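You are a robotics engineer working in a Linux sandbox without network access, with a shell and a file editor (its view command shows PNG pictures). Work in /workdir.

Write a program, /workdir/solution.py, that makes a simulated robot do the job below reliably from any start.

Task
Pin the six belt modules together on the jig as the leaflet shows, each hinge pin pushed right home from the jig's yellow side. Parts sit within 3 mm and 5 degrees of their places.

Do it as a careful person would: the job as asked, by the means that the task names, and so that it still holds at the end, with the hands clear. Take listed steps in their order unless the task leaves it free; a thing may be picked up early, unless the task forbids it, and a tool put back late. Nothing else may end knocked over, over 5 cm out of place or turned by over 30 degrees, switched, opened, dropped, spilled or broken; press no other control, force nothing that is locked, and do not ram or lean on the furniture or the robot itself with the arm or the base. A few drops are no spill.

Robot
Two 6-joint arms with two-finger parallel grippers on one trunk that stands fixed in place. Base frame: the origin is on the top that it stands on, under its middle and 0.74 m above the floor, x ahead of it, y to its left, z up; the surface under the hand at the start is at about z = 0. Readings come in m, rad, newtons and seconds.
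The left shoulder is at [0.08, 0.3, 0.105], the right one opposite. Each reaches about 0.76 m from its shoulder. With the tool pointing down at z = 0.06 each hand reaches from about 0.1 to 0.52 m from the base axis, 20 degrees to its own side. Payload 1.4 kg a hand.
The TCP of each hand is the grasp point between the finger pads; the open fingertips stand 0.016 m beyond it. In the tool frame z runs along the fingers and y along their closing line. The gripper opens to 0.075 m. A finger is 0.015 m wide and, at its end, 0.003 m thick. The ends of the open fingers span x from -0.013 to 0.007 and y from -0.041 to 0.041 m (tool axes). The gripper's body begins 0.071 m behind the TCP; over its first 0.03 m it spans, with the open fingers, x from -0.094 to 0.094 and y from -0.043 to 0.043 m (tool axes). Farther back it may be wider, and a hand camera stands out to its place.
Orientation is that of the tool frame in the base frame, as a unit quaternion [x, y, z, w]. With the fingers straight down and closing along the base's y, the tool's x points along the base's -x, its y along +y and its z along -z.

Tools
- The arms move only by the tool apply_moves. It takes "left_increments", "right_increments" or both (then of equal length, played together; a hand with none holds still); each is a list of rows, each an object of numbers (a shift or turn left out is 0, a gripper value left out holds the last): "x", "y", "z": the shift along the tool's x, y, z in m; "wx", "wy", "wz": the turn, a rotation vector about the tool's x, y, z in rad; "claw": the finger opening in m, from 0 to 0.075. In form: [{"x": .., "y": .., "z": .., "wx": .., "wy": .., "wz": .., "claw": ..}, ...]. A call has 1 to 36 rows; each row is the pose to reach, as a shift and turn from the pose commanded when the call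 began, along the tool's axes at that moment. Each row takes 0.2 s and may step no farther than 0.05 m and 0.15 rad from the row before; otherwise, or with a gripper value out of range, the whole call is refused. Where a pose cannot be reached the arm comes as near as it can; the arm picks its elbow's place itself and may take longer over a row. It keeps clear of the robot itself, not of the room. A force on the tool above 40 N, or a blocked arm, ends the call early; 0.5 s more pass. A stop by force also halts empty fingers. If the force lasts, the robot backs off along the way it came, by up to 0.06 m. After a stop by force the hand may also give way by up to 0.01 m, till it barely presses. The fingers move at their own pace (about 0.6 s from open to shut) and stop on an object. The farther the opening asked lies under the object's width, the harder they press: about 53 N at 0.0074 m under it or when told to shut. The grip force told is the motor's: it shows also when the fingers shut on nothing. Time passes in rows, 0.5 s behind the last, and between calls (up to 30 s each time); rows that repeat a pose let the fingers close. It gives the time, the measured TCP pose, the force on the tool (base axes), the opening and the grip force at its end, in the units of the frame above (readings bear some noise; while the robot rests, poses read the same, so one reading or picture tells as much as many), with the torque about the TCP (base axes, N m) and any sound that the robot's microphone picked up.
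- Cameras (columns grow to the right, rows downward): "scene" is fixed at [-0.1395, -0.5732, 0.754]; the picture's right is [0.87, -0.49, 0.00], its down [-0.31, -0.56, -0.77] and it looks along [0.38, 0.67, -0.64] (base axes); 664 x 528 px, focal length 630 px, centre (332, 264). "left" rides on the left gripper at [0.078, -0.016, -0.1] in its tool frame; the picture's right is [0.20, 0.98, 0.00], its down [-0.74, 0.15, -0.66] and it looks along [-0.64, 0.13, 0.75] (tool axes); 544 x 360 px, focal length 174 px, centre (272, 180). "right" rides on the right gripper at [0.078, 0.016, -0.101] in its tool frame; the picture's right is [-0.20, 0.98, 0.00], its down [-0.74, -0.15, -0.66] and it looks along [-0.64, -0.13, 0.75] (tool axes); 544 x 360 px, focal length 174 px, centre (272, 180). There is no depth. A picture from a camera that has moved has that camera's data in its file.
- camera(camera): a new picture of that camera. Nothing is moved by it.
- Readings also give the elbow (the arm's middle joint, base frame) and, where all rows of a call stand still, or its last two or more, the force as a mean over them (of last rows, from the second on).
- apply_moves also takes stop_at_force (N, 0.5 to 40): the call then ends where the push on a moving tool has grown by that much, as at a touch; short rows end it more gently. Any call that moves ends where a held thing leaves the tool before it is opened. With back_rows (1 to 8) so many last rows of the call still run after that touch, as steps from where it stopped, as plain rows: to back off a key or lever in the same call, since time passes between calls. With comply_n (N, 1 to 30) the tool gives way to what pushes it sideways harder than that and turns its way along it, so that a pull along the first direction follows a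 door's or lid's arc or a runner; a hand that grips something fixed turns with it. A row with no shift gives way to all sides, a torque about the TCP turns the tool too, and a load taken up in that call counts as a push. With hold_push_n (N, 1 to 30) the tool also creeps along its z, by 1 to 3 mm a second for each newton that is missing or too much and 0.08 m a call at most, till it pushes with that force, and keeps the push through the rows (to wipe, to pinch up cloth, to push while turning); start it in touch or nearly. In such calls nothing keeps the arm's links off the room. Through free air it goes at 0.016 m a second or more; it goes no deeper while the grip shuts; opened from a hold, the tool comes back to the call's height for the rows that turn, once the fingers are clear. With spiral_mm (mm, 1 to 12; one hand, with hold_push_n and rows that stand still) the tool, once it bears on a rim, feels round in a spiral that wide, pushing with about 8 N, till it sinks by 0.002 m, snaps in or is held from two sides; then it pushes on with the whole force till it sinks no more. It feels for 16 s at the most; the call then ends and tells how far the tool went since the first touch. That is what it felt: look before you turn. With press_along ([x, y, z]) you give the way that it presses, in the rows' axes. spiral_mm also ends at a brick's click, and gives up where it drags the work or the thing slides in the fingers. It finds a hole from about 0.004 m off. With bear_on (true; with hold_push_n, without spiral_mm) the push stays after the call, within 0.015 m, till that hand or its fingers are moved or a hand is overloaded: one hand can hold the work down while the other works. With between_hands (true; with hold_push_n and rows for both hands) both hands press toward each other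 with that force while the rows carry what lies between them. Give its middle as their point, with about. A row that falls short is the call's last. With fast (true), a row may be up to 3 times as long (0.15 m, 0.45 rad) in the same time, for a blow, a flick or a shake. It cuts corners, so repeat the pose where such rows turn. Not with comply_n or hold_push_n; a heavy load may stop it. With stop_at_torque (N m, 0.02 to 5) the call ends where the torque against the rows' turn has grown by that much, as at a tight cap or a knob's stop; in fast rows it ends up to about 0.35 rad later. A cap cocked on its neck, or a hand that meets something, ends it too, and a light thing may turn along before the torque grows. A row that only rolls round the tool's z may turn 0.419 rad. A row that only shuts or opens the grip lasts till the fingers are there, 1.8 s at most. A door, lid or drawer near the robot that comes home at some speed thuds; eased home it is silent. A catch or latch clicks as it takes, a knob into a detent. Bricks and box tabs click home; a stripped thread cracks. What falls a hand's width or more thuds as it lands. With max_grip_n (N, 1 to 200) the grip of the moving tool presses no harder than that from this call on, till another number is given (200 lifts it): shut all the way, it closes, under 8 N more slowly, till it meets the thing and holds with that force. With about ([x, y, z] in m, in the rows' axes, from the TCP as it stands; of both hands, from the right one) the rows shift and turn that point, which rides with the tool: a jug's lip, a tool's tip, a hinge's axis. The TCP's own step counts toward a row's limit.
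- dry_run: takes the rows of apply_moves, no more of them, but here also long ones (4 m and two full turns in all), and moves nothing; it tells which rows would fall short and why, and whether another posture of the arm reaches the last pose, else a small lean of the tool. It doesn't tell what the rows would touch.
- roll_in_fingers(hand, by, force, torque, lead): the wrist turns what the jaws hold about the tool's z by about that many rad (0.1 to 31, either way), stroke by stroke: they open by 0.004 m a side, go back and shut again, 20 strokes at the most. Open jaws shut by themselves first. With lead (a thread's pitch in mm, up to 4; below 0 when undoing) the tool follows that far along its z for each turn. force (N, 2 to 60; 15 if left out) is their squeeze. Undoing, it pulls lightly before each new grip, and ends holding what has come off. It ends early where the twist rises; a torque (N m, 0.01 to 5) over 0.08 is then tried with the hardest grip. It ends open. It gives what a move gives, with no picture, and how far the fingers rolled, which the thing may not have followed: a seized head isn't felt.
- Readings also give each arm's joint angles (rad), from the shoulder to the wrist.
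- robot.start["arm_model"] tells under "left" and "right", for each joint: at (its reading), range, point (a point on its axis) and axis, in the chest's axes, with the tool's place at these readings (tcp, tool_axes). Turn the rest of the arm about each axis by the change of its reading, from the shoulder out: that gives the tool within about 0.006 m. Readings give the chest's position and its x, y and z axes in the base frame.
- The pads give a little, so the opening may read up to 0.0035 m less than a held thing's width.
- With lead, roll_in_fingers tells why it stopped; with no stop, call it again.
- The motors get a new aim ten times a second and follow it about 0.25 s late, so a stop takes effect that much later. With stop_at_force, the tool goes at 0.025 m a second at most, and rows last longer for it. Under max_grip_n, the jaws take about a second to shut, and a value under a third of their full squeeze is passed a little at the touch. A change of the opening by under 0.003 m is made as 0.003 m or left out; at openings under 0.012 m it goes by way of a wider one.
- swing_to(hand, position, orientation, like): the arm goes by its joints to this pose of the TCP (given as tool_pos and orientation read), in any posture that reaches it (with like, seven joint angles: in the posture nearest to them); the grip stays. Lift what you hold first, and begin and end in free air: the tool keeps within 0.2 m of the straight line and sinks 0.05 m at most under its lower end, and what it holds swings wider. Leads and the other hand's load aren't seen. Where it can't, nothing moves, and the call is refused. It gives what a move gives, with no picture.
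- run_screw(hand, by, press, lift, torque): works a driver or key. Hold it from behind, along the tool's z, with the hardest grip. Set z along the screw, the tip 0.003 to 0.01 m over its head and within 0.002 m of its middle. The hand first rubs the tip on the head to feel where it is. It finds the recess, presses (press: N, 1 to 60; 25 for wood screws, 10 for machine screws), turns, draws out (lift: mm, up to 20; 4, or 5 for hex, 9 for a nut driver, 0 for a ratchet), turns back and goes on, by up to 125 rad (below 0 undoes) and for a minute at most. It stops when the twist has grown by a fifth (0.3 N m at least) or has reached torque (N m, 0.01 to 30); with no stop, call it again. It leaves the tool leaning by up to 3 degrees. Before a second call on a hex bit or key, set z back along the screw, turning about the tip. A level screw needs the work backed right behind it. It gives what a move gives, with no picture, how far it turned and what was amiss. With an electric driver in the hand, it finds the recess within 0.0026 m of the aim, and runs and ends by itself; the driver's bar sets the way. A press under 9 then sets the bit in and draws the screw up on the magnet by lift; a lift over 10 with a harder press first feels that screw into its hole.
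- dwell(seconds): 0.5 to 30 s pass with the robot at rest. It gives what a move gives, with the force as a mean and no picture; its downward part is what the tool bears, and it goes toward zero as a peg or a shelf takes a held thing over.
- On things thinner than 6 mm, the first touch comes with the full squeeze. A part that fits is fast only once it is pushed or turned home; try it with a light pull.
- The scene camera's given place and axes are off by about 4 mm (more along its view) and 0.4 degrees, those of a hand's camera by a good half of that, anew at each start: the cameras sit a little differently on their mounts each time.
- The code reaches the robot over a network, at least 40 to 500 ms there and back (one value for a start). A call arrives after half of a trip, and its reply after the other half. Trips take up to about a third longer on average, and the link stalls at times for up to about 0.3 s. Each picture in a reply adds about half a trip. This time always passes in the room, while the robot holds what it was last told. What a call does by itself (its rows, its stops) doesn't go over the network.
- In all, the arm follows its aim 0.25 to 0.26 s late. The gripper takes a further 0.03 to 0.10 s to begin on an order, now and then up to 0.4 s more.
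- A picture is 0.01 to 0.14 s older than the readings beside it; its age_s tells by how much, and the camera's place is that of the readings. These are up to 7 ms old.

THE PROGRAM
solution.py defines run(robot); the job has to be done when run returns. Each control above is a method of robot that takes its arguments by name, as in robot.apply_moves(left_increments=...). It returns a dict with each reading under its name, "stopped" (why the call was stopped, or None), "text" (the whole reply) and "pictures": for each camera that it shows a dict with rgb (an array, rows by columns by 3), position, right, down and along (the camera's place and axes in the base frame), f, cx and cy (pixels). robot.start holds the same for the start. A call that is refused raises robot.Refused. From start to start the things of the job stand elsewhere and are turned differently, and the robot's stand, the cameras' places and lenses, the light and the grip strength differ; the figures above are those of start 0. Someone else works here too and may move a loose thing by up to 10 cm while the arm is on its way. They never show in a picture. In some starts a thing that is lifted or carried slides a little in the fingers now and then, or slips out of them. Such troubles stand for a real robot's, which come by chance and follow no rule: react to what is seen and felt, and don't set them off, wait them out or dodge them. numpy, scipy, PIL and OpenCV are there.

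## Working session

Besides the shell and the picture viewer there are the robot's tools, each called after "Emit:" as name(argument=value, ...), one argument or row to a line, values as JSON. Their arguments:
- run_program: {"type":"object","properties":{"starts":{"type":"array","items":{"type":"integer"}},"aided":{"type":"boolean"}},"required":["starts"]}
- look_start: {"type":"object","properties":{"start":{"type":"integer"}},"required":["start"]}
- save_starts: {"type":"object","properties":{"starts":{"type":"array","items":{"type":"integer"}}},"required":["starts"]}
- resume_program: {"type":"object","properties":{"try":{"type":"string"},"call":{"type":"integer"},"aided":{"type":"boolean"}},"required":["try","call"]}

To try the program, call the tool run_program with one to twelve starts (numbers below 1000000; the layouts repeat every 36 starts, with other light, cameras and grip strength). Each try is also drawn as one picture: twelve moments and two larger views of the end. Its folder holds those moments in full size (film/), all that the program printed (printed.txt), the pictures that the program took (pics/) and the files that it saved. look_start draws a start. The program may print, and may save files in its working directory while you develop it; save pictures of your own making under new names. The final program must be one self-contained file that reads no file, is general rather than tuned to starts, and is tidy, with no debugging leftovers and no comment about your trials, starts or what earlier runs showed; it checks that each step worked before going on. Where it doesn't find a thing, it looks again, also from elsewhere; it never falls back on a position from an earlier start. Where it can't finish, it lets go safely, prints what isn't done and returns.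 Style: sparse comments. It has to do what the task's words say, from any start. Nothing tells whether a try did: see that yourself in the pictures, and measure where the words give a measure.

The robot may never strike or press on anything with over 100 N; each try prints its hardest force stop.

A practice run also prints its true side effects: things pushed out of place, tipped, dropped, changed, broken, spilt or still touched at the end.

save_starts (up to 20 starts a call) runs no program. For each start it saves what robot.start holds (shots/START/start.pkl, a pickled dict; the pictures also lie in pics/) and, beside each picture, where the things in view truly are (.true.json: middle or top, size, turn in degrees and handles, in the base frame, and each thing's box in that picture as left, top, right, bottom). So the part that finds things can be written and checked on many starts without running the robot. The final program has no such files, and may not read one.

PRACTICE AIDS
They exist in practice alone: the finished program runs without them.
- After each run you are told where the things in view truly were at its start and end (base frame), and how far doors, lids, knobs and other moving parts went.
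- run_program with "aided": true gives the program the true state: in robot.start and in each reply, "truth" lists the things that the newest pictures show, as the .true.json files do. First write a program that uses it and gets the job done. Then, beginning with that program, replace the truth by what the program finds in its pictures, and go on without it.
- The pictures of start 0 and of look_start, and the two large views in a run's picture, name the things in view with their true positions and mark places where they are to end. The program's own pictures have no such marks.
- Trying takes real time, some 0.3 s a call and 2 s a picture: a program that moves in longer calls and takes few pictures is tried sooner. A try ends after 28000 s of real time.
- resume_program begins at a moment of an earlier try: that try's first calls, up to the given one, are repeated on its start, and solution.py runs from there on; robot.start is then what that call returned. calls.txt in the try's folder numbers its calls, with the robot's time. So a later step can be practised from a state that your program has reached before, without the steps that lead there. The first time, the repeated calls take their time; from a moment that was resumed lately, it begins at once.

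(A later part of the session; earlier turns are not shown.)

Emit:
run_program(
  starts=[468,504,540,576,612,471,507,487,523,494,496,532],
  aided=true,
)

```text
start 468: the program ran to its end; ended at 1021 s after 450 calls; force stops 0; side effects: none; picture: runs/043_start468/film.png
truly, at the start (base frame, m): belt module middle [0.175, 0.423, 0.008], turned -173.0 degrees; flight module middle [0.296, 0.485, 0.022], turned -102.0 degrees; belt module middle [0.293, 0.366, 0.008], turned -65.0 degrees; belt module middle [0.129, 0.554, 0.008], turned 1.0 degrees; flight module middle [0.034, 0.626, 0.022], turned 70.0 degrees; belt module middle [0.327, 0.648, 0.008], turned 112.0 degrees; hinge pin middle [0.217, -0.003, 0.021], turned -90.0 degrees; hinge pin middle [0.217, -0.048, 0.021], turned -90.0 degrees; hinge pin middle [0.217, -0.089, 0.021], turned -90.0 degrees; hinge pin middle [0.217, -0.134, 0.021], turned -90.0 degrees; hinge pin middle [0.217, -0.175, 0.021], turned -90.0 degrees; leaflet middle [0.462, 0.191, 0.133], turned -84.0 degrees
truly, at the end (base frame, m): belt module middle [0.205, 0.105, 0.044], turned 91.0 degrees; flight module middle [0.205, 0.257, 0.058], turned 91.0 degrees; belt module middle [0.205, 0.295, 0.044], turned -89.0 degrees; belt module middle [0.205, 0.219, 0.044], turned 91.0 degrees; flight module middle [0.205, 0.143, 0.058], turned -88.0 degrees; belt module middle [0.205, 0.181, 0.044], turned -89.0 degrees; hinge pin middle [0.2, 0.276, 0.044], turned -89.0 degrees; hinge pin middle [0.199, 0.238, 0.044], turned -89.0 degrees; hinge pin middle [0.2, 0.2, 0.044], turned -89.0 degrees; hinge pin middle [0.2, 0.162, 0.044], turned -89.0 degrees; hinge pin middle [0.2, 0.124, 0.044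], turned -88.0 degrees
Setback while pin 1 is not home: a pin is not in its hinge.
The belt is pinned.
troubles 1 odd 0 calls 451

start 504: the program ran to its end; ended at 1008 s after 467 calls; force stops 0; side effects: none; picture: runs/043_start504/film.png
truly, at the start (base frame, m): belt module middle [0.175, 0.423, 0.008], turned -173.0 degrees; flight module middle [0.296, 0.485, 0.022], turned -102.0 degrees; belt module middle [0.293, 0.366, 0.008], turned -65.0 degrees; belt module middle [0.129, 0.554, 0.008], turned 1.0 degrees; flight module middle [0.034, 0.626, 0.022], turned 70.0 degrees; belt module middle [0.327, 0.648, 0.008], turned 112.0 degrees; hinge pin middle [0.217, -0.003, 0.021], turned -90.0 degrees; hinge pin middle [0.217, -0.048, 0.021], turned -90.0 degrees; hinge pin middle [0.217, -0.089, 0.021], turned -90.0 degrees; hinge pin middle [0.217, -0.134, 0.021], turned -90.0 degrees; hinge pin middle [0.217, -0.175, 0.021], turned -90.0 degrees; leaflet middle [0.462, 0.191, 0.133], turned -84.0 degrees
truly, at the end (base frame, m): belt module middle [0.205, 0.105, 0.044], turned 91.0 degrees; flight module middle [0.205, 0.257, 0.058], turned 91.0 degrees; belt module middle [0.205, 0.219, 0.044], turned 91.0 degrees; belt module middle [0.205, 0.295, 0.044], turned -89.0 degrees; flight module middle [0.205, 0.143, 0.058], turned -88.0 degrees; belt module middle [0.205, 0.181, 0.044], turned 91.0 degrees; hinge pin middle [0.199, 0.276, 0.044], turned -89.0 degrees; hinge pin middle [0.2, 0.2, 0.044], turned -89.0 degrees; hinge pin middle [0.2, 0.162, 0.044], turned -88.0 degrees; hinge pin middle [0.2, 0.124, 0.044], turned -88.0 degrees
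Setback while pin 1 is not home: a pin does not go home.
The belt is pinned.
troubles 1 odd 0 calls 468

start 540: the program ran to its end; ended at 1026 s after 465 calls; force stops 0; side effects: none; picture: runs/043_start540/film.png
truly, at the start (base frame, m): belt module middle [0.175, 0.423, 0.008], turned -173.0 degrees; flight module middle [0.296, 0.485, 0.022], turned -102.0 degrees; belt module middle [0.293, 0.366, 0.008], turned -65.0 degrees; belt module middle [0.129, 0.554, 0.008], turned 1.0 degrees; flight module middle [0.034, 0.626, 0.022], turned 70.0 degrees; belt module middle [0.327, 0.648, 0.008], turned 112.0 degrees; hinge pin middle [0.217, -0.003, 0.021], turned -90.0 degrees; hinge pin middle [0.217, -0.048, 0.021], turned -90.0 degrees; hinge pin middle [0.217, -0.089, 0.021], turned -90.0 degrees; hinge pin middle [0.217, -0.134, 0.021], turned -90.0 degrees; hinge pin middle [0.217, -0.175, 0.021], turned -90.0 degrees; leaflet middle [0.462, 0.191, 0.133], turned -84.0 degrees
truly, at the end (base frame, m): belt module middle [0.205, 0.105, 0.044], turned 91.0 degrees; flight module middle [0.205, 0.257, 0.058], turned 91.0 degrees; belt module middle [0.205, 0.219, 0.044], turned 91.0 degrees; belt module middle [0.205, 0.295, 0.044], turned 91.0 degrees; flight module middle [0.205, 0.143, 0.058], turned -88.0 degrees; belt module middle [0.205, 0.181, 0.044], turned -89.0 degrees; hinge pin middle [0.199, 0.276, 0.044], turned -89.0 degrees; hinge pin middle [0.199, 0.238, 0.044], turned -89.0 degrees; hinge pin middle [0.2, 0.2, 0.044], turned -89.0 degrees; hinge pin middle [0.199, 0.162, 0.044], turned -89.0 degrees; hinge pin middle [0.2, 0.124, 0.044], turned -88.0 degrees
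Setback while pin 1 is not home: a pin does not go home.
The belt is pinned.
troubles 1 odd 0 calls 466

start 576: the program ran to its end; ended at 929 s after 444 calls; force stops 0; side effects: none; picture: runs/043_start576/film.png
truly, at the start (base frame, m): belt module middle [0.175, 0.423, 0.008], turned -173.0 degrees; flight module middle [0.296, 0.485, 0.022], turned -102.0 degrees; belt module middle [0.293, 0.366, 0.008], turned -65.0 degrees; belt module middle [0.129, 0.554, 0.008], turned 1.0 degrees; flight module middle [0.034, 0.626, 0.022], turned 70.0 degrees; belt module middle [0.327, 0.648, 0.008], turned 112.0 degrees; hinge pin middle [0.217, -0.003, 0.021], turned -90.0 degrees; hinge pin middle [0.217, -0.048, 0.021], turned -90.0 degrees; hinge pin middle [0.217, -0.089, 0.021], turned -90.0 degrees; hinge pin middle [0.217, -0.134, 0.021], turned -90.0 degrees; hinge pin middle [0.217, -0.175, 0.021], turned -90.0 degrees; leaflet middle [0.462, 0.191, 0.133], turned -84.0 degrees
truly, at the end (base frame, m): belt module middle [0.205, 0.105, 0.044], turned 91.0 degrees; flight module middle [0.205, 0.257, 0.058], turned 91.0 degrees; belt module middle [0.205, 0.295, 0.044], turned -89.0 degrees; belt module middle [0.205, 0.219, 0.044], turned 91.0 degrees; flight module middle [0.205, 0.143, 0.058], turned -88.0 degrees; belt module middle [0.205, 0.181, 0.044], turned 91.0 degrees; hinge pin middle [0.199, 0.276, 0.044], turned -89.0 degrees; hinge pin middle [0.2, 0.238, 0.044], turned -89.0 degrees; hinge pin middle [0.2, 0.2, 0.044], turned -89.0 degrees; hinge pin middle [0.2, 0.162, 0.044], turned -88.0 degrees; hinge pin middle [0.2, 0.124, 0.044], turned -88.0 degrees
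Setback while pin 1 is not home: a pin does not go home.
The belt is pinned.
troubles 1 odd 0 calls 445

start 612: the program ran to its end; ended at 971 s after 462 calls; force stops 0; side effects: none; picture: runs/043_start612/film.png
truly, at the start (base frame, m): belt module middle [0.175, 0.423, 0.008], turned -173.0 degrees; flight module middle [0.296, 0.485, 0.022], turned -102.0 degrees; belt module middle [0.293, 0.366, 0.008], turned -65.0 degrees; belt module middle [0.129, 0.554, 0.008], turned 1.0 degrees; flight module middle [0.034, 0.626, 0.022], turned 70.0 degrees; belt module middle [0.327, 0.648, 0.008], turned 112.0 degrees; hinge pin middle [0.217, -0.003, 0.021], turned -90.0 degrees; hinge pin middle [0.217, -0.048, 0.021], turned -90.0 degrees; hinge pin middle [0.217, -0.089, 0.021], turned -90.0 degrees; hinge pin middle [0.217, -0.134, 0.021], turned -90.0 degrees; hinge pin middle [0.217, -0.175, 0.021], turned -90.0 degrees; leaflet middle [0.462, 0.191, 0.133], turned -84.0 degrees
truly, at the end (base frame, m): belt module middle [0.205, 0.105, 0.044], turned 90.0 degrees; flight module middle [0.205, 0.257, 0.058], turned 91.0 degrees; belt module middle [0.205, 0.219, 0.044], turned 91.0 degrees; belt module middle [0.205, 0.295, 0.044], turned -89.0 degrees; flight module middle [0.205, 0.143, 0.058], turned -88.0 degrees; belt module middle [0.205, 0.181, 0.044], turned 91.0 degrees; hinge pin middle [0.2, 0.276, 0.044], turned -89.0 degrees; hinge pin middle [0.199, 0.238, 0.044], turned -89.0 degrees; hinge pin middle [0.2, 0.2, 0.044], turned -89.0 degrees; hinge pin middle [0.2, 0.162, 0.044], turned -89.0 degrees; hinge pin middle [0.2, 0.124, 0.044], turned -89.0 degrees
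Setback while pin 1 is not home: a pin does not go home.
The belt is pinned.
troubles 1 odd 0 calls 463

start 471: the program ran to its end; ended at 845 s after 411 calls; force stops 0; side effects: none; picture: runs/043_start471/film.png
truly, at the start (base frame, m): belt module middle [0.115, -0.134, 0.008], turned -116.0 degrees; flight module middle [0.253, 0.104, 0.022], turned -89.0 degrees; belt module middle [0.304, -0.12, 0.008], turned -137.0 degrees; belt module middle [0.273, -0.01, 0.008], turned -171.0 degrees; flight module middle [0.135, 0.163, 0.022], turned 179.0 degrees; belt module middle [0.368, 0.107, 0.008], turned 17.0 degrees; hinge pin middle [0.217, -0.403, 0.021], turned -90.0 degrees; hinge pin middle [0.217, -0.448, 0.021], turned -90.0 degrees; hinge pin middle [0.217, -0.489, 0.021], turned -90.0 degrees; hinge pin middle [0.217, -0.534, 0.021], turned -90.0 degrees; hinge pin middle [0.217, -0.575, 0.021], turned -90.0 degrees; leaflet middle [0.503, -0.192, 0.133], turned -86.0 degrees
truly, at the end (base frame, m): belt module middle [0.205, -0.295, 0.044], turned 90.0 degrees; flight module middle [0.205, -0.143, 0.058], turned -89.0 degrees; belt module middle [0.205, -0.105, 0.044], turned -88.0 degrees; belt module middle [0.205, -0.181, 0.044], turned -89.0 degrees; flight module middle [0.205, -0.257, 0.058], turned -90.0 degrees; belt module middle [0.205, -0.219, 0.044], turned 90.0 degrees; hinge pin middle [0.2, -0.124, 0.044], turned -89.0 degrees; hinge pin middle [0.2, -0.238, 0.044], turned -90.0 degrees; hinge pin middle [0.2, -0.2, 0.044], turned -90.0 degrees; hinge pin middle [0.2, -0.162, 0.044], turned -89.0 degrees; hinge pin middle [0.2, -0.276, 0.044], turned -90.0 degrees
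The belt is pinned.
troubles 0 odd 0 calls 412

start 507: the program ran to its end; ended at 988 s after 449 calls; force stops 0; side effects: none; picture: runs/043_start507/film.png
truly, at the start (base frame, m): belt module middle [0.115, -0.134, 0.008], turned -116.0 degrees; flight module middle [0.253, 0.104, 0.022], turned -89.0 degrees; belt module middle [0.304, -0.12, 0.008], turned -137.0 degrees; belt module middle [0.273, -0.01, 0.008], turned -171.0 degrees; flight module middle [0.135, 0.163, 0.022], turned 179.0 degrees; belt module middle [0.368, 0.107, 0.008], turned 17.0 degrees; hinge pin middle [0.217, -0.403, 0.021], turned -90.0 degrees; hinge pin middle [0.217, -0.448, 0.021], turned -90.0 degrees; hinge pin middle [0.217, -0.489, 0.021], turned -90.0 degrees; hinge pin middle [0.217, -0.534, 0.021], turned -90.0 degrees; hinge pin middle [0.217, -0.575, 0.021], turned -90.0 degrees; leaflet middle [0.503, -0.192, 0.133], turned -86.0 degrees
truly, at the end (base frame, m): belt module middle [0.205, -0.295, 0.044], turned 90.0 degrees; flight module middle [0.205, -0.143, 0.058], turned -90.0 degrees; belt module middle [0.205, -0.105, 0.044], turned -88.0 degrees; belt module middle [0.205, -0.181, 0.044], turned -90.0 degrees; flight module middle [0.205, -0.257, 0.058], turned -90.0 degrees; belt module middle [0.205, -0.219, 0.044], turned 90.0 degrees; hinge pin middle [0.2, -0.124, 0.044], turned -89.0 degrees; hinge pin middle [0.2, -0.238, 0.044], turned -90.0 degrees; hinge pin middle [0.2, -0.2, 0.044], turned -90.0 degrees; hinge pin middle [0.2, -0.162, 0.044], turned -90.0 degrees; hinge pin middle [0.2, -0.276, 0.044], turned -90.0 degrees
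The belt is pinned.
troubles 0 odd 0 calls 450

start 487: the program ran to its end; ended at 1352 s after 553 calls; force stops 0; side effects: none; picture: runs/043_start487/film.png
truly, at the start (base frame, m): belt module middle [0.216, -0.009, 0.008], turned 138.0 degrees; flight module middle [0.109, -0.021, 0.022], turned 142.0 degrees; belt module middle [0.331, -0.056, 0.008], turned -5.0 degrees; belt module middle [0.048, 0.111, 0.008], turned 170.0 degrees; flight module middle [0.317, 0.085, 0.022], turned 26.0 degrees; belt module middle [0.31, 0.239, 0.008], turned -18.0 degrees; hinge pin middle [0.217, -0.453, 0.021], turned -90.0 degrees; hinge pin middle [0.217, -0.498, 0.021], turned -90.0 degrees; hinge pin middle [0.217, -0.539, 0.021], turned -90.0 degrees; hinge pin middle [0.217, -0.584, 0.021], turned -90.0 degrees; hinge pin middle [0.217, -0.625, 0.021], turned -90.0 degrees; leaflet middle [0.501, -0.299, 0.133], turned -95.0 degrees
truly, at the end (base frame, m): belt module middle [0.205, -0.155, 0.044], turned 92.0 degrees; flight module middle [0.205, -0.307, 0.058], turned 90.0 degrees; belt module middle [0.205, -0.231, 0.044], turned 90.0 degrees; belt module middle [0.205, -0.269, 0.044], turned 90.0 degrees; flight module middle [0.205, -0.193, 0.058], turned 90.0 degrees; belt module middle [0.205, -0.345, 0.044], turned 91.0 degrees; hinge pin middle [0.199, -0.212, 0.044], turned -90.0 degrees; hinge pin middle [0.2, -0.25, 0.044], turned -90.0 degrees; hinge pin middle [0.199, -0.326, 0.044], turned -90.0 degrees; hinge pin middle [0.2, -0.174, 0.044], turned -89.0 degrees; hinge pin middle [0.199, -0.288, 0.044], turned -90.0 degrees
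The belt is pinned.
troubles 0 odd 0 calls 554

start 523: the program ran to its end; ended at 1212 s after 523 calls; force stops 0; side effects: none; picture: runs/043_start523/film.png
truly, at the start (base frame, m): belt module middle [0.216, -0.009, 0.008], turned 138.0 degrees; flight module middle [0.109, -0.021, 0.022], turned 142.0 degrees; belt module middle [0.331, -0.056, 0.008], turned -5.0 degrees; flight module middle [0.317, 0.085, 0.022], turned 26.0 degrees; belt module middle [0.31, 0.239, 0.008], turned -18.0 degrees; hinge pin middle [0.217, -0.453, 0.021], turned -90.0 degrees; hinge pin middle [0.217, -0.498, 0.021], turned -90.0 degrees; hinge pin middle [0.217, -0.539, 0.021], turned -90.0 degrees; hinge pin middle [0.217, -0.584, 0.021], turned -90.0 degrees; hinge pin middle [0.217, -0.625, 0.021], turned -90.0 degrees; leaflet middle [0.501, -0.299, 0.133], turned -95.0 degrees
truly, at the end (base frame, m): belt module middle [0.205, -0.155, 0.044], turned 92.0 degrees; flight module middle [0.205, -0.307, 0.058], turned 91.0 degrees; belt module middle [0.205, -0.231, 0.044], turned 90.0 degrees; belt module middle [0.205, -0.269, 0.044], turned 90.0 degrees; flight module middle [0.205, -0.193, 0.058], turned 91.0 degrees; belt module middle [0.205, -0.345, 0.044], turned 92.0 degrees; hinge pin middle [0.2, -0.174, 0.044], turned -89.0 degrees; hinge pin middle [0.2, -0.25, 0.044], turned -90.0 degrees; hinge pin middle [0.2, -0.212, 0.044], turned -89.0 degrees; hinge pin middle [0.2, -0.326, 0.044], turned -89.0 degrees; hinge pin middle [0.2, -0.288, 0.044], turned -90.0 degrees
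The belt is pinned.
troubles 0 odd 0 calls 524

start 494: the program ran to its end; ended at 1097 s after 473 calls; force stops 0; side effects: none; picture: runs/043_start494/film.png
truly, at the start (base frame, m): belt module middle [0.108, -0.003, 0.008], turned -45.0 degrees; flight module middle [0.264, 0.09, 0.022], turned 176.0 degrees; belt module middle [0.1, 0.124, 0.008], turned -100.0 degrees; flight module middle [0.216, 0.293, 0.022], turned -78.0 degrees; belt module middle [0.39, 0.17, 0.008], turned -66.0 degrees; hinge pin middle [0.217, -0.403, 0.021], turned -90.0 degrees; hinge pin middle [0.217, -0.448, 0.021], turned -90.0 degrees; hinge pin middle [0.217, -0.489, 0.021], turned -90.0 degrees; hinge pin middle [0.217, -0.534, 0.021], turned -90.0 degrees; hinge pin middle [0.217, -0.575, 0.021], turned -90.0 degrees; leaflet middle [0.49, -0.246, 0.133], turned -80.0 degrees
truly, at the end (base frame, m): belt module middle [0.205, -0.295, 0.044], turned -90.0 degrees; flight module middle [0.205, -0.143, 0.058], turned -89.0 degrees; belt module middle [0.205, -0.105, 0.044], turned -88.0 degrees; belt module middle [0.205, -0.219, 0.044], turned -90.0 degrees; flight module middle [0.205, -0.257, 0.058], turned -90.0 degrees; belt module middle [0.205, -0.181, 0.044], turned -90.0 degrees; hinge pin middle [0.2, -0.124, 0.044], turned -89.0 degrees; hinge pin middle [0.2, -0.162, 0.044], turned -89.0 degrees; hinge pin middle [0.2, -0.2, 0.044], turned -90.0 degrees; hinge pin middle [0.2, -0.276, 0.044], turned -90.0 degrees; hinge pin middle [0.2, -0.238, 0.044], turned -90.0 degrees
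The belt is pinned.
troubles 0 odd 0 calls 474

start 496: the program ran to its end; ended at 2018 s after 891 calls; force stops 0; side effects: none; picture: runs/043_start496/film.png
truly, at the start (base frame, m): belt module middle [0.061, -0.151, 0.008], turned 49.0 degrees; belt module middle [0.274, -0.035, 0.008], turned 73.0 degrees; belt module middle [0.099, -0.027, 0.008], turned 48.0 degrees; flight module middle [0.183, 0.163, 0.022], turned 99.0 degrees; belt module middle [0.402, 0.192, 0.008], turned -171.0 degrees; hinge pin middle [0.217, -0.403, 0.021], turned -90.0 degrees; hinge pin middle [0.217, -0.448, 0.021], turned -90.0 degrees; hinge pin middle [0.217, -0.489, 0.021], turned -90.0 degrees; hinge pin middle [0.217, -0.534, 0.021], turned -90.0 degrees; hinge pin middle [0.217, -0.575, 0.021], turned -90.0 degrees; leaflet middle [0.414, -0.31, 0.133], turned -101.0 degrees
truly, at the end (base frame, m): belt module middle [0.205, -0.295, 0.044], turned 90.0 degrees; flight module middle [0.297, -0.079, 0.022], turned -91.0 degrees; belt module middle [0.205, -0.105, 0.044], turned 89.0 degrees; belt module middle [0.205, -0.219, 0.044], turned -91.0 degrees; flight module middle [0.205, -0.257, 0.058], turned 90.0 degrees; belt module middle [0.205, -0.181, 0.044], turned 89.0 degrees; hinge pin middle [0.209, -0.162, 0.044], turned 89.0 degrees; hinge pin middle [0.331, -0.111, 0.005], turned -4.0 degrees; hinge pin middle [0.198, -0.2, 0.044], turned -91.0 degrees; hinge pin middle [0.2, -0.276, 0.044], turned -90.0 degrees; hinge pin middle [0.199, -0.238, 0.044], turned -90.0 degrees
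Setback while module 3 is not on the jig: a module does not go down on its peg.
Setback while pin 2 is not home: a pin does not find its hole.
Setback while pin 2 is not home: a pin is not in its hinge.
Setback while pin 2 is not home: a pin does not find its hole.
Setback while module 2 is not on the jig: no module of this kind is to be seen.
Setback while module 2 is not on the jig: a module does not go down on its peg.
Setback while module 2 is not on the jig: a module does not go down on its peg.
Setback while module 2 is not on the jig: a module does not go down on its peg.
Setback while module 2 is not on the jig: a module does not go down on its peg.
Not done: module 2 is not on the jig; pin 5 is not home; pin 4 is not home; pin 3 is not home; pin 2 is not home; pin 1 is not home
troubles 9 odd 0 calls 892

start 532: the program ran to its end; ended at 1057 s after 446 calls; force stops 0; side effects: none; picture: runs/043_start532/film.png
truly, at the start (base frame, m): belt module middle [0.061, -0.151, 0.008], turned 49.0 degrees; flight module middle [0.27, 0.047, 0.022], turned -6.0 degrees; belt module middle [0.274, -0.035, 0.008], turned 73.0 degrees; belt module middle [0.099, -0.027, 0.008], turned 48.0 degrees; flight module middle [0.183, 0.163, 0.022], turned 99.0 degrees; belt module middle [0.402, 0.192, 0.008], turned -171.0 degrees; hinge pin middle [0.217, -0.403, 0.021], turned -90.0 degrees; hinge pin middle [0.217, -0.448, 0.021], turned -90.0 degrees; hinge pin middle [0.217, -0.489, 0.021], turned -90.0 degrees; hinge pin middle [0.217, -0.534, 0.021], turned -90.0 degrees; hinge pin middle [0.217, -0.575, 0.021], turned -90.0 degrees; leaflet middle [0.414, -0.31, 0.133], turned -101.0 degrees
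truly, at the end (base frame, m): belt module middle [0.205, -0.295, 0.044], turned -90.0 degrees; flight module middle [0.205, -0.143, 0.058], turned 91.0 degrees; belt module middle [0.205, -0.105, 0.044], turned 92.0 degrees; belt module middle [0.205, -0.219, 0.044], turned 90.0 degrees; flight module middle [0.205, -0.257, 0.058], turned 90.0 degrees; belt module middle [0.205, -0.181, 0.044], turned 90.0 degrees; hinge pin middle [0.2, -0.124, 0.044], turned -89.0 degrees; hinge pin middle [0.2, -0.162, 0.044], turned -89.0 degrees; hinge pin middle [0.199, -0.2, 0.044], turned -90.0 degrees; hinge pin middle [0.2, -0.276, 0.044], turned -90.0 degrees; hinge pin middle [0.199, -0.238, 0.044], turned -90.0 degrees
The belt is pinned.
troubles 0 odd 0 calls 447
```

```bash
cd /workdir; grep -n "CHECKPOINT\|TROUBLE\|PLAN\|PUSH\|FOUND\|seated" runs/043_start496/log.txt | cut -c1-190 | head -120
```

```text
7:CHECKPOINT module 1 is not on the jig 18
8:PLAN 1 [275.1 -35.7   8. ] right 0.0 turn 1 grip 25 open 0.07100000000000001 variant 0 rest None []
39:   seated 0.8949579391797481 [-0.5 -0.2  0.5  2.6  0.9  2.1]
40:CHECKPOINT module 2 is not on the jig 38
41:PLAN 2 [270.9  48.    8. ] right 0.02 turn 1 grip 58 open 0.07100000000000001 variant 1 rest None []
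74:   seated 0.8923269981423603 [-0.   0.5 -0.6 20.2  2.   4.8]
75:CHECKPOINT module 3 is not on the jig 57
76:PLAN 1 [394.9 195.    8. ] left 0.48 turn 1 grip 55 open 0.07100000000000001 variant 0 rest None []
144:TROUBLE module 3 is not on the jig a module does not go down on its peg
145:CHECKPOINT module 3 is not on the jig 118
146:PLAN 1 [331.5 432.2 228.4] left 1.37 turn 0 grip 0 open [] variant 0 rest [300.  -81.5   0. ] [(1, 0, 24), (1, 0, 24)]
151:CHECKPOINT module 3 is not on the jig 126
152:PLAN 1 [300.  -81.5   8. ] right 0.5 turn 1 grip 22 open 0.07100000000000001 variant 0 rest None []
196:   seated 0.7255217203519573 [ 0.2 -0.5  0.4 21.9  2.5 -4.1]
197:CHECKPOINT module 4 is not on the jig 151
198:PLAN 1 [102.  -30.7   8. ] right 2.18 turn 1 grip 61 open 0.07100000000000001 variant 0 rest None []
234:   seated 0.9305286969162676 [ -0.5  -0.3   0.4 -24.9  17.9  -3.1]
235:CHECKPOINT module 5 is not on the jig 170
236:PLAN 2 [184.7 164.6   8. ] right 1.22 turn 1 grip 22 open 0.07100000000000001 variant 0 rest None []
261:   seated 0.8651843577246976 [ 0.3  0.9 -1.5  2.5  2.3  8.3]
262:CHECKPOINT module 6 is not on the jig 188
263:PLAN 1 [  64.4 -153.8    8. ] right 4.97 turn 2 grip 61 open 0.07100000000000001 variant 0 rest None []
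276:CHECKPOINT module 6 is not on the jig 196
277:PLAN 1 [  69.9 -144.5   64.6] right 1.72 turn 0 grip 0 open [] variant 0 rest [200.   39.4   0. ] [(1, 0, 26), (1, 1, 26)]
284:CHECKPOINT module 6 is not on the jig 201
285:PLAN 1 [200.   39.4   8. ] right 0.67 turn 1 grip 26 open 0.07100000000000001 variant 1 rest None []
318:   seated 0.9140459847534397 [ -0.7  -0.   -0.1 -15.5  22.7  -4.2]
319:CHECKPOINT pin 5 is not home 222
320:PLAN 4 [ 222.5 -534.3   20.7] right 13.3 turn 3 grip 14 open 0.024 variant 0 rest [200.   39.6   0. ] [(0, 0, 71), (0, 49, 71)]
339:CHECKPOINT pin 5 is not home 244
340:PLAN 4 [199.9  39.6   4.5] left 12.19 turn 3 grip 71 open 0.024 variant 49 rest None []
390:PUSH 4 left 3.43 lean 0 roll -45 yaw 270
405:CHECKPOINT pin 4 is not home 303
406:PLAN 4 [ 223.7 -574.2   20.6] right 5.69 turn 3 grip 14 open 0.024 variant 0 rest [300.  -20.3   0. ] [(0, 0, 63), (0, 20, 63)]
424:CHECKPOINT pin 4 is not home 327
425:PLAN 4 [299.9 -20.4   4.5] left 5.13 turn 3 grip 63 open 0.024 variant 20 rest None []
464:PUSH 3 left 1.2 lean 0 roll -30 yaw 270
480:CHECKPOINT pin 3 is not home 377
481:PLAN 4 [ 223.1 -489.6   20.6] right 4.74 turn 3 grip 42 open 0.024 variant 36 rest None []
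519:PUSH 2 left 1.36 lean 0 roll -30 yaw 270
534:CHECKPOINT pin 2 is not home 427
535:PLAN 4 [ 222.6 -447.9   20.6] right 1.44 turn 4 grip 14 open 0.024 variant 5 rest None []
614:TROUBLE pin 2 is not home a pin does not find its hole
615:CHECKPOINT pin 2 is not home 475
616:PLAN 4 [-272.1 -547.9  277.8] right 3.31 turn 0 grip 0 open [] variant 0 rest [250.   39.6   0. ] [(0, 0, 35), (0, 4, 35)]
621:CHECKPOINT pin 2 is not home 484
622:PLAN 4 [ 222.6 -403.8   20.5] right 2.12 turn 4 grip 3 open 0.024 variant 5 rest None []
701:PUSH 1 right 0.3 lean 0 roll -15 yaw 90
709:TROUBLE pin 2 is not home a pin is not in its hinge
714:   FOUND 4 [ 182.3 -185.9   60.8] yaw -187 pitch 28 truth hinge pin [ 199. -200.   44.] -91.0 [0.036, 0.052]
715:CHECKPOINT pin 2 is not home 554
716:PLAN 4 [249.9  39.6   4.5] right 3.03 turn 3 grip 33 open 0.024 variant 5 rest None []
802:TROUBLE pin 2 is not home a pin does not find its hole
808:   seated 0.8471776975880173 [ 0.4 -0.2 -0.1  2.5 -8.2  7.1]
810:   seated 0.0 [ 0.2 -0.4  0.   0.8  0.3 -0.4]
811:CHECKPOINT module 2 is not on the jig 605
812:TROUBLE module 2 is not on the jig no module of this kind is to be seen
817:   FOUND 2 [ 150.8 -181.4    8. ] yaw -84 pitch -0 truth flight module [ 147. -181.   22.] 96.0 [0.0, 0.044]
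818:CHECKPOINT module 2 is not on the jig 607
819:PLAN 2 [ 150.8 -181.4    8. ] right 5.82 turn 1 grip 5 open 0.07100000000000001 variant 0 rest [250.   39.6   0. ] [(1, 0, 23), (1, 0, 23)]
846:CHECKPOINT module 2 is not on the jig 621
847:PLAN 2 [250.   39.6   8. ] left 0.53 turn 1 grip 56 open 0.07100000000000001 variant 0 rest None []
933:TROUBLE module 2 is not on the jig a module does not go down on its peg
934:CHECKPOINT module 2 is not on the jig 671
935:PLAN 2 [331.9 431.9 241.5] left 1.23 turn 0 grip 0 open [] variant 0 rest [250.   39.6   0. ] [(1, 0, 24), (1, 0, 24)]
941:CHECKPOINT module 2 is not on the jig 678
942:PLAN 2 [250.   39.6   8. ] left 0.87 turn 1 grip 55 open 0.07100000000000001 variant 0 rest None []
1050:TROUBLE module 2 is not on the jig a module does not go down on its peg
1057:   seated 0.8050574879801505 [ -0.4   0.4   1.4 -21.3   2.  -14.9]
1065:   seated 0.8118233843727105 [-0.2  0.3 -0.2 19.3  2.9 -6.2]
1069:   seated 0.850218177591416 [ 0.  -0.1  0.3 -8.5 -2.  11.2]
1078:   seated 0.7815637562961963 [ 0.4 -0.3 -0.5  3.1 13.9  4.7]
1082:   seated 0.8179304027384366 [-0.2 -0.3  0.8 -9.5 14.3  2.4]
1083:CHECKPOINT module 2 is not on the jig 742
1084:PLAN 2 [331.6 432.7 240.7] left 1.58 turn 0 grip 0 open [] variant 0 rest [250.   39.6   0. ] [(1, 0, 23), (1, 0, 23)]
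1091:CHECKPOINT module 2 is not on the jig 748
1092:PLAN 2 [250.   39.6   8. ] right 0.94 turn 1 grip 25 open 0.07100000000000001 variant 0 rest None []
1187:TROUBLE module 2 is not on the jig a module does not go down on its peg
1188:CHECKPOINT module 2 is not on the jig 808
1189:PLAN 2 [-293.4 -562.6  289.2] right 1.84 turn 0 grip 0 open [] variant 0 rest [200.   39.7   0. ] [(0, 0, 22), (0, 1, 22)]
1195:CHECKPOINT module 2 is not on the jig 818
1196:PLAN 2 [200.   39.7   8. ] left 0.95 turn 1 grip 22 open 0.07100000000000001 variant 1 rest None []
1284:TROUBLE module 2 is not on the jig a module does not go down on its peg
1285:CHECKPOINT the belt is not checked 876
1292:   seated 0.847452561637746 [ -0.1   0.2   1.1 -19.5  18.3 -11.2]
1299:   seated 0.857259823382457 [ -0.4   0.3  -0.   24.5  -5.1 -22.7]
1303:   seated 0.8717115978106986 [-0.3 -0.4  0.2  1.3  4.4 -8.3]
1312:   seated 0.7405977023933245 [ 0.4 -0.3 -0.4  0.8  9.6 11.1]
1316:   seated 0.7916458146357236 [-0.2 -0.2  0.7 -6.6 20.   3.6]
```

View /workdir/runs/043_start496/film.png

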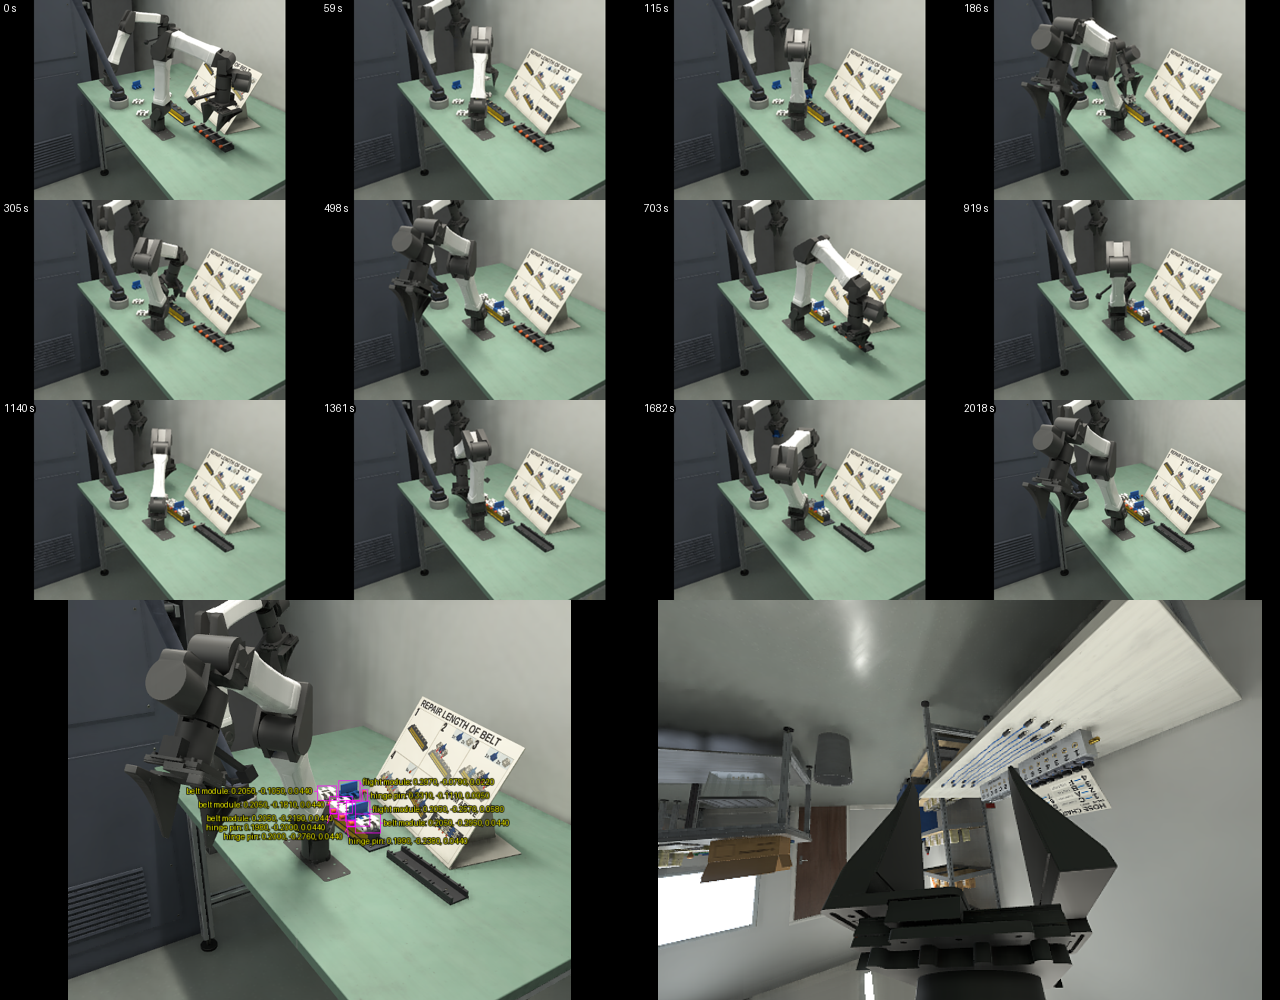

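```bash
cd /workdir; sed -n '40,196p' runs/043_start496/log.txt | grep -v "rack" | cut -c1-130
```

```text
CHECKPOINT module 2 is not on the jig 38
PLAN 2 [270.9  48.    8. ] right 0.02 turn 1 grip 58 open 0.07100000000000001 variant 1 rest None []
      [40] jig ok s0.89 [ 0.5  2.5  1.4 -0.1  1.3 -0.9]
      [40] 2 ok s0.88 [ 0.  -1.1 -0.1 -0.3 -0.9 -0.2]
      [42] 2 ok s0.92 [-0.8 -1.7 -1.   0.5  0.6 -0.5]
   miss [-1.2 -0.4 -2.2 -3.5  1.  -0.1]
   at part [ 0.3  0.3  0.  -0.7 -1.7  3.2]
   width 0.0541
      [46] jig ok s0.87 [-0.9  1.6  1.4 -1.3  2.2  0.3]
      [46] 2 ok s0.89 
      [46] 2 ok s0.90 
   load 0.89 0.9 0.88
      [46] 2 ok s0.89 
      [48] jig ok s0.92 [-0.9  0.4 -0.5 -0.2  1.3 -1.6]
      [48] 2 ok s0.89 
      [48] 2 ok s0.90 
   load 0.89 0.9 0.17
      [48] 2 ok s0.89 
      [50] jig ok s0.93 [-0.9  0.2 -1.1 -0.1  0.9 -0.8]
      [50] 2 ok s0.87 
      [50] 2 ok s0.86 
   load 0.87 0.86 0.63
      [50] 2 ok s0.87 
   miss [-0.8 -0.4 -0.  -0.9 -1.4  0.2]
      [52] jig ok s0.91 [-0.5  0.3 -0.   0.6  0.2  0.3]
      [52] 2 ok s0.88 
      [52] 2 ok s0.87 
   load 0.88 0.87 0.27
      [52] 2 ok s0.88 
   miss [ 0.1 -0.1  0.5 -2.1  2.3  1.5]
   seat 0.008 [-0.6 -0.2  0.4 -0.2  0.8  3.8]
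   seat -0.0015 [ 0.1 -0.5 -1.5 -1.5  1.  -0.9]
      [57] jig ok s0.88 [ 1.2 -0.  -0.3  0.5 -1.2 -1.9]
      [57] 2 ok s0.89 
   seated 0.8923269981423603 [-0.   0.5 -0.6 20.2  2.   4.8]
CHECKPOINT module 3 is not on the jig 57
PLAN 1 [394.9 195.    8. ] left 0.48 turn 1 grip 55 open 0.07100000000000001 variant 0 rest None []
      [61] 1 ok s0.79 [ 0.   1.   2.1  3.1 -0.8 -0.4]
      [63] 1 ok s0.72 [-0.   0.3  0.6  0.7 -0.6 -0. ]
   miss [ 0.5 -0.5  0.6 -0.9 -1.4  1.3]
   at part [ 0.  -0.3  0.7 -0.4  4.1  1.4]
   width 0.0541
      [67] 1 ok s0.19 
      [67] 1 ok s0.61 
   load 0.19 0.61 15.25
      [69] jig ok s0.48 [  1.2  13.9  -1.4 -23.   -2.4   3.7]
      [69] jig FAIL s0.00 [  0.9  16.2  -1.5 -25.9  -2.9   4.4]
      [69] 1 ok s0.68 
      [69] 1 ok s0.60 
   load 0.68 0.6 1.71
      [69] 1 ok s0.68 
      [71] jig ok s0.51 [  5.7   6.4  -6.1 -20.6  -7.5   5.7]
      [71] jig FAIL s0.00 [  5.3   6.6  -6.1 -20.5  -8.1   6.2]
   miss [1.4 1.6 0.2 3.  4.7 6.3]
      [73] jig ok s0.54 [  2.2   7.9  -8.2 -27.5  -4.5  11.3]
      [73] jig FAIL s0.00 [  5.3  10.9 -11.4 -27.6   1.8  10. ]
   miss [-0.3  0.5 -0.2  2.5  2.  -1.2]
   seat 0.008 [ 0.2  5.3 -3.7 23.7  6.5  3.8]
   seat -0.0015 [-1.1  4.8 -7.9 30.9  3.8 -0.8]
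      [81] jig ok s0.56 [  7.3  11.5 -10.  -27.    0.    7.2]
      [81] jig FAIL s0.00 [  9.   12.5 -11.3 -25.6   3.9   6.3]
      [83] jig ok s0.55 [  1.3   8.4  -8.7 -27.8  -2.8  11.2]
      [83] jig FAIL s0.00 [  4.7  11.3 -11.7 -28.    4.1  10. ]
   miss [-1.  -1.7 -0.5 -4.3  3.8 -3.2]
      [85] jig ok s0.57 [  2.8   8.6  -7.8 -27.9  -5.9   8.6]
      [85] jig FAIL s0.00 [  4.6  10.   -9.2 -28.3  -0.3  10.1]
   miss [-0.7  0.7 -0.   2.5  1.3  0.4]
      [87] jig ok s0.55 [  3.9   8.5  -9.1 -27.7  -4.8   9.5]
      [87] jig FAIL s0.00 [  3.    7.1  -7.3 -26.   -5.3   9.5]
   miss [ 0.1 -0.1 -0.5 -2.7  0.2 -1.4]
   seat 0.008 [-1.2  4.7 -3.8 24.6  4.7  2.8]
   seat -0.0015 [-0.9  4.8 -7.9 32.3  4.4  2.1]
      [95] jig ok s0.56 [  4.9  12.2  -8.8 -26.9   3.9   6.3]
      [95] jig FAIL s0.00 [  9.8  15.5 -12.9 -23.4  15.4   3.6]
      [97] jig ok s0.56 [  4.    7.7  -9.3 -27.2  -7.4  10.5]
      [97] jig FAIL s0.00 [  3.5   4.9  -6.4 -15.2  -3.4   6.2]
   miss [ 0.7  0.4 -0.1 -1.2 -0.6  4.3]
      [99] jig ok s0.55 [  2.8   8.   -8.8 -26.9  -4.4  11.4]
      [99] jig FAIL s0.00 [  3.    4.9  -5.3 -15.3   0.1   5.7]
   miss [ 0.1  0.5  0.   2.4 -1.4  1.8]
   seat 0.008 [-1.4  4.7 -3.1 25.3  3.5  2. ]
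   seat -0.0015 [-1.4  4.8 -7.7 30.2  5.   2.1]
      [107] jig ok s0.57 [  5.4  10.6  -8.2 -26.2  -2.4   5.7]
      [107] jig FAIL s0.00 [  9.8  13.3 -11.4 -24.7   7.3   3.5]
      [109] jig ok s0.56 [  2.9   8.4  -8.8 -26.4  -5.6  11.1]
      [109] jig FAIL s0.00 [  3.5   6.   -5.9 -15.6  -0.4   6. ]
   miss [-0.2 -0.  -0.2  1.8 -0.7  1.9]
   seat 0.008 [-0.5  4.4 -3.3 21.9  2.5  0.7]
   seat -0.0015 [ 0.7  5.1 -6.9 28.3  4.3  3.3]
      [117] jig ok s0.55 [  6.1  10.6  -9.  -26.9  -1.7   6.8]
      [117] jig FAIL s0.00 [  3.8   7.9  -5.6 -25.1  -5.6   6.3]
TROUBLE module 3 is not on the jig a module does not go down on its peg
CHECKPOINT module 3 is not on the jig 118
PLAN 1 [331.5 432.2 228.4] left 1.37 turn 0 grip 0 open [] variant 0 rest [300.  -81.5   0. ] [(1, 0, 24), (1, 0, 24)]
      [121] jig ok s0.63 [ 1.8  3.7 -2.1 -8.6  3.5  3. ]
      [121] 1 ok s0.38 
      [121] 1 ok s0.58 
   load 0.38 0.58 6.94
CHECKPOINT module 3 is not on the jig 126
PLAN 1 [300.  -81.5   8. ] right 0.5 turn 1 grip 22 open 0.07100000000000001 variant 0 rest None []
      [130] jig FAIL s0.00 [ -8.1  -5.1   5.8  14.8  21.  -18.3]
      [130] 1 ok s0.74 [-0.4 -0.1 -0.3 -0.4  1.7 -0.3]
      [132] jig FAIL s0.00 [ -7.5  -5.1  10.   12.1  19.1 -18.8]
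      [132] 1 ok s0.67 [-0.  -0.1 -0.3  0.1  0.4 -0.1]
   miss [-0.3 -1.1 -0.  -1.1 -0.8 -5.4]
   at part [ 0.7 -0.2  0.2  1.7 -3.2 -0.5]
   width 0.0541
      [136] jig FAIL s0.00 [ -7.1  -5.4   6.3  15.9  15.5 -17.2]
      [136] 1 ok s0.68 
      [136] 1 ok s0.67 
   load 0.68 0.67 0.61
      [136] 1 ok s0.68 
      [138] jig ok s0.82 [ -7.3  -1.1   3.3  16.4  34.2 -11.1]
      [138] 1 ok s0.64 
      [138] 1 ok s0.64 
   load 0.64 0.64 0.16
      [138] 1 ok s0.64 
      [140] jig ok s0.79 [ -7.9   1.4   1.1  11.6  19.7 -11. ]
      [140] 1 ok s0.63 
      [140] 1 ok s0.63 
   load 0.63 0.63 0.24
      [140] 1 ok s0.63 
   miss [ 0.6  0.9  0.3  4.9 -3.  -3. ]
      [142] jig ok s0.79 [-6.7  0.3  3.2 11.2 19.1 -9.5]
      [142] 1 ok s0.62 
      [142] 1 ok s0.56 
   load 0.62 0.56 2.41
   miss [  0.2  -0.2   1.2 113.6  -2.4   4.4]
      [144] jig ok s0.78 [ -5.5   3.1   0.3  14.5  23.  -11.9]
      [144] 1 ok s0.47 
      [144] 1 ok s0.58 
   load 0.47 0.58 2.4
   miss [   0.5    1.1   -0.7 -107.3   -1.7   -3.4]
      [146] jig ok s0.79 [-6.7  0.1  3.2 10.6 19.8 -7.5]
      [146] 1 ok s0.63 
      [146] 1 ok s0.62 
   load 0.63 0.62 0.19
      [146] 1 ok s0.63 
   miss [-0.   0.3 -0.2 -4.2  3.2  0.9]
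   seat 0.008 [ 0.  -0.2 -0.1  1.3 -1.9 -0.7]
   seat -0.0015 [ 0.4 -0.2 -1.5  0.8 -2.3 -1.2]
      [151] jig ok s0.74 [-4.9  3.2  1.6  9.7 21.4 -5.5]
      [151] 1 ok s0.73 
   seated 0.7255217203519573 [ 0.2 -0.5  0.4 21.9  2.5 -4.1]
```

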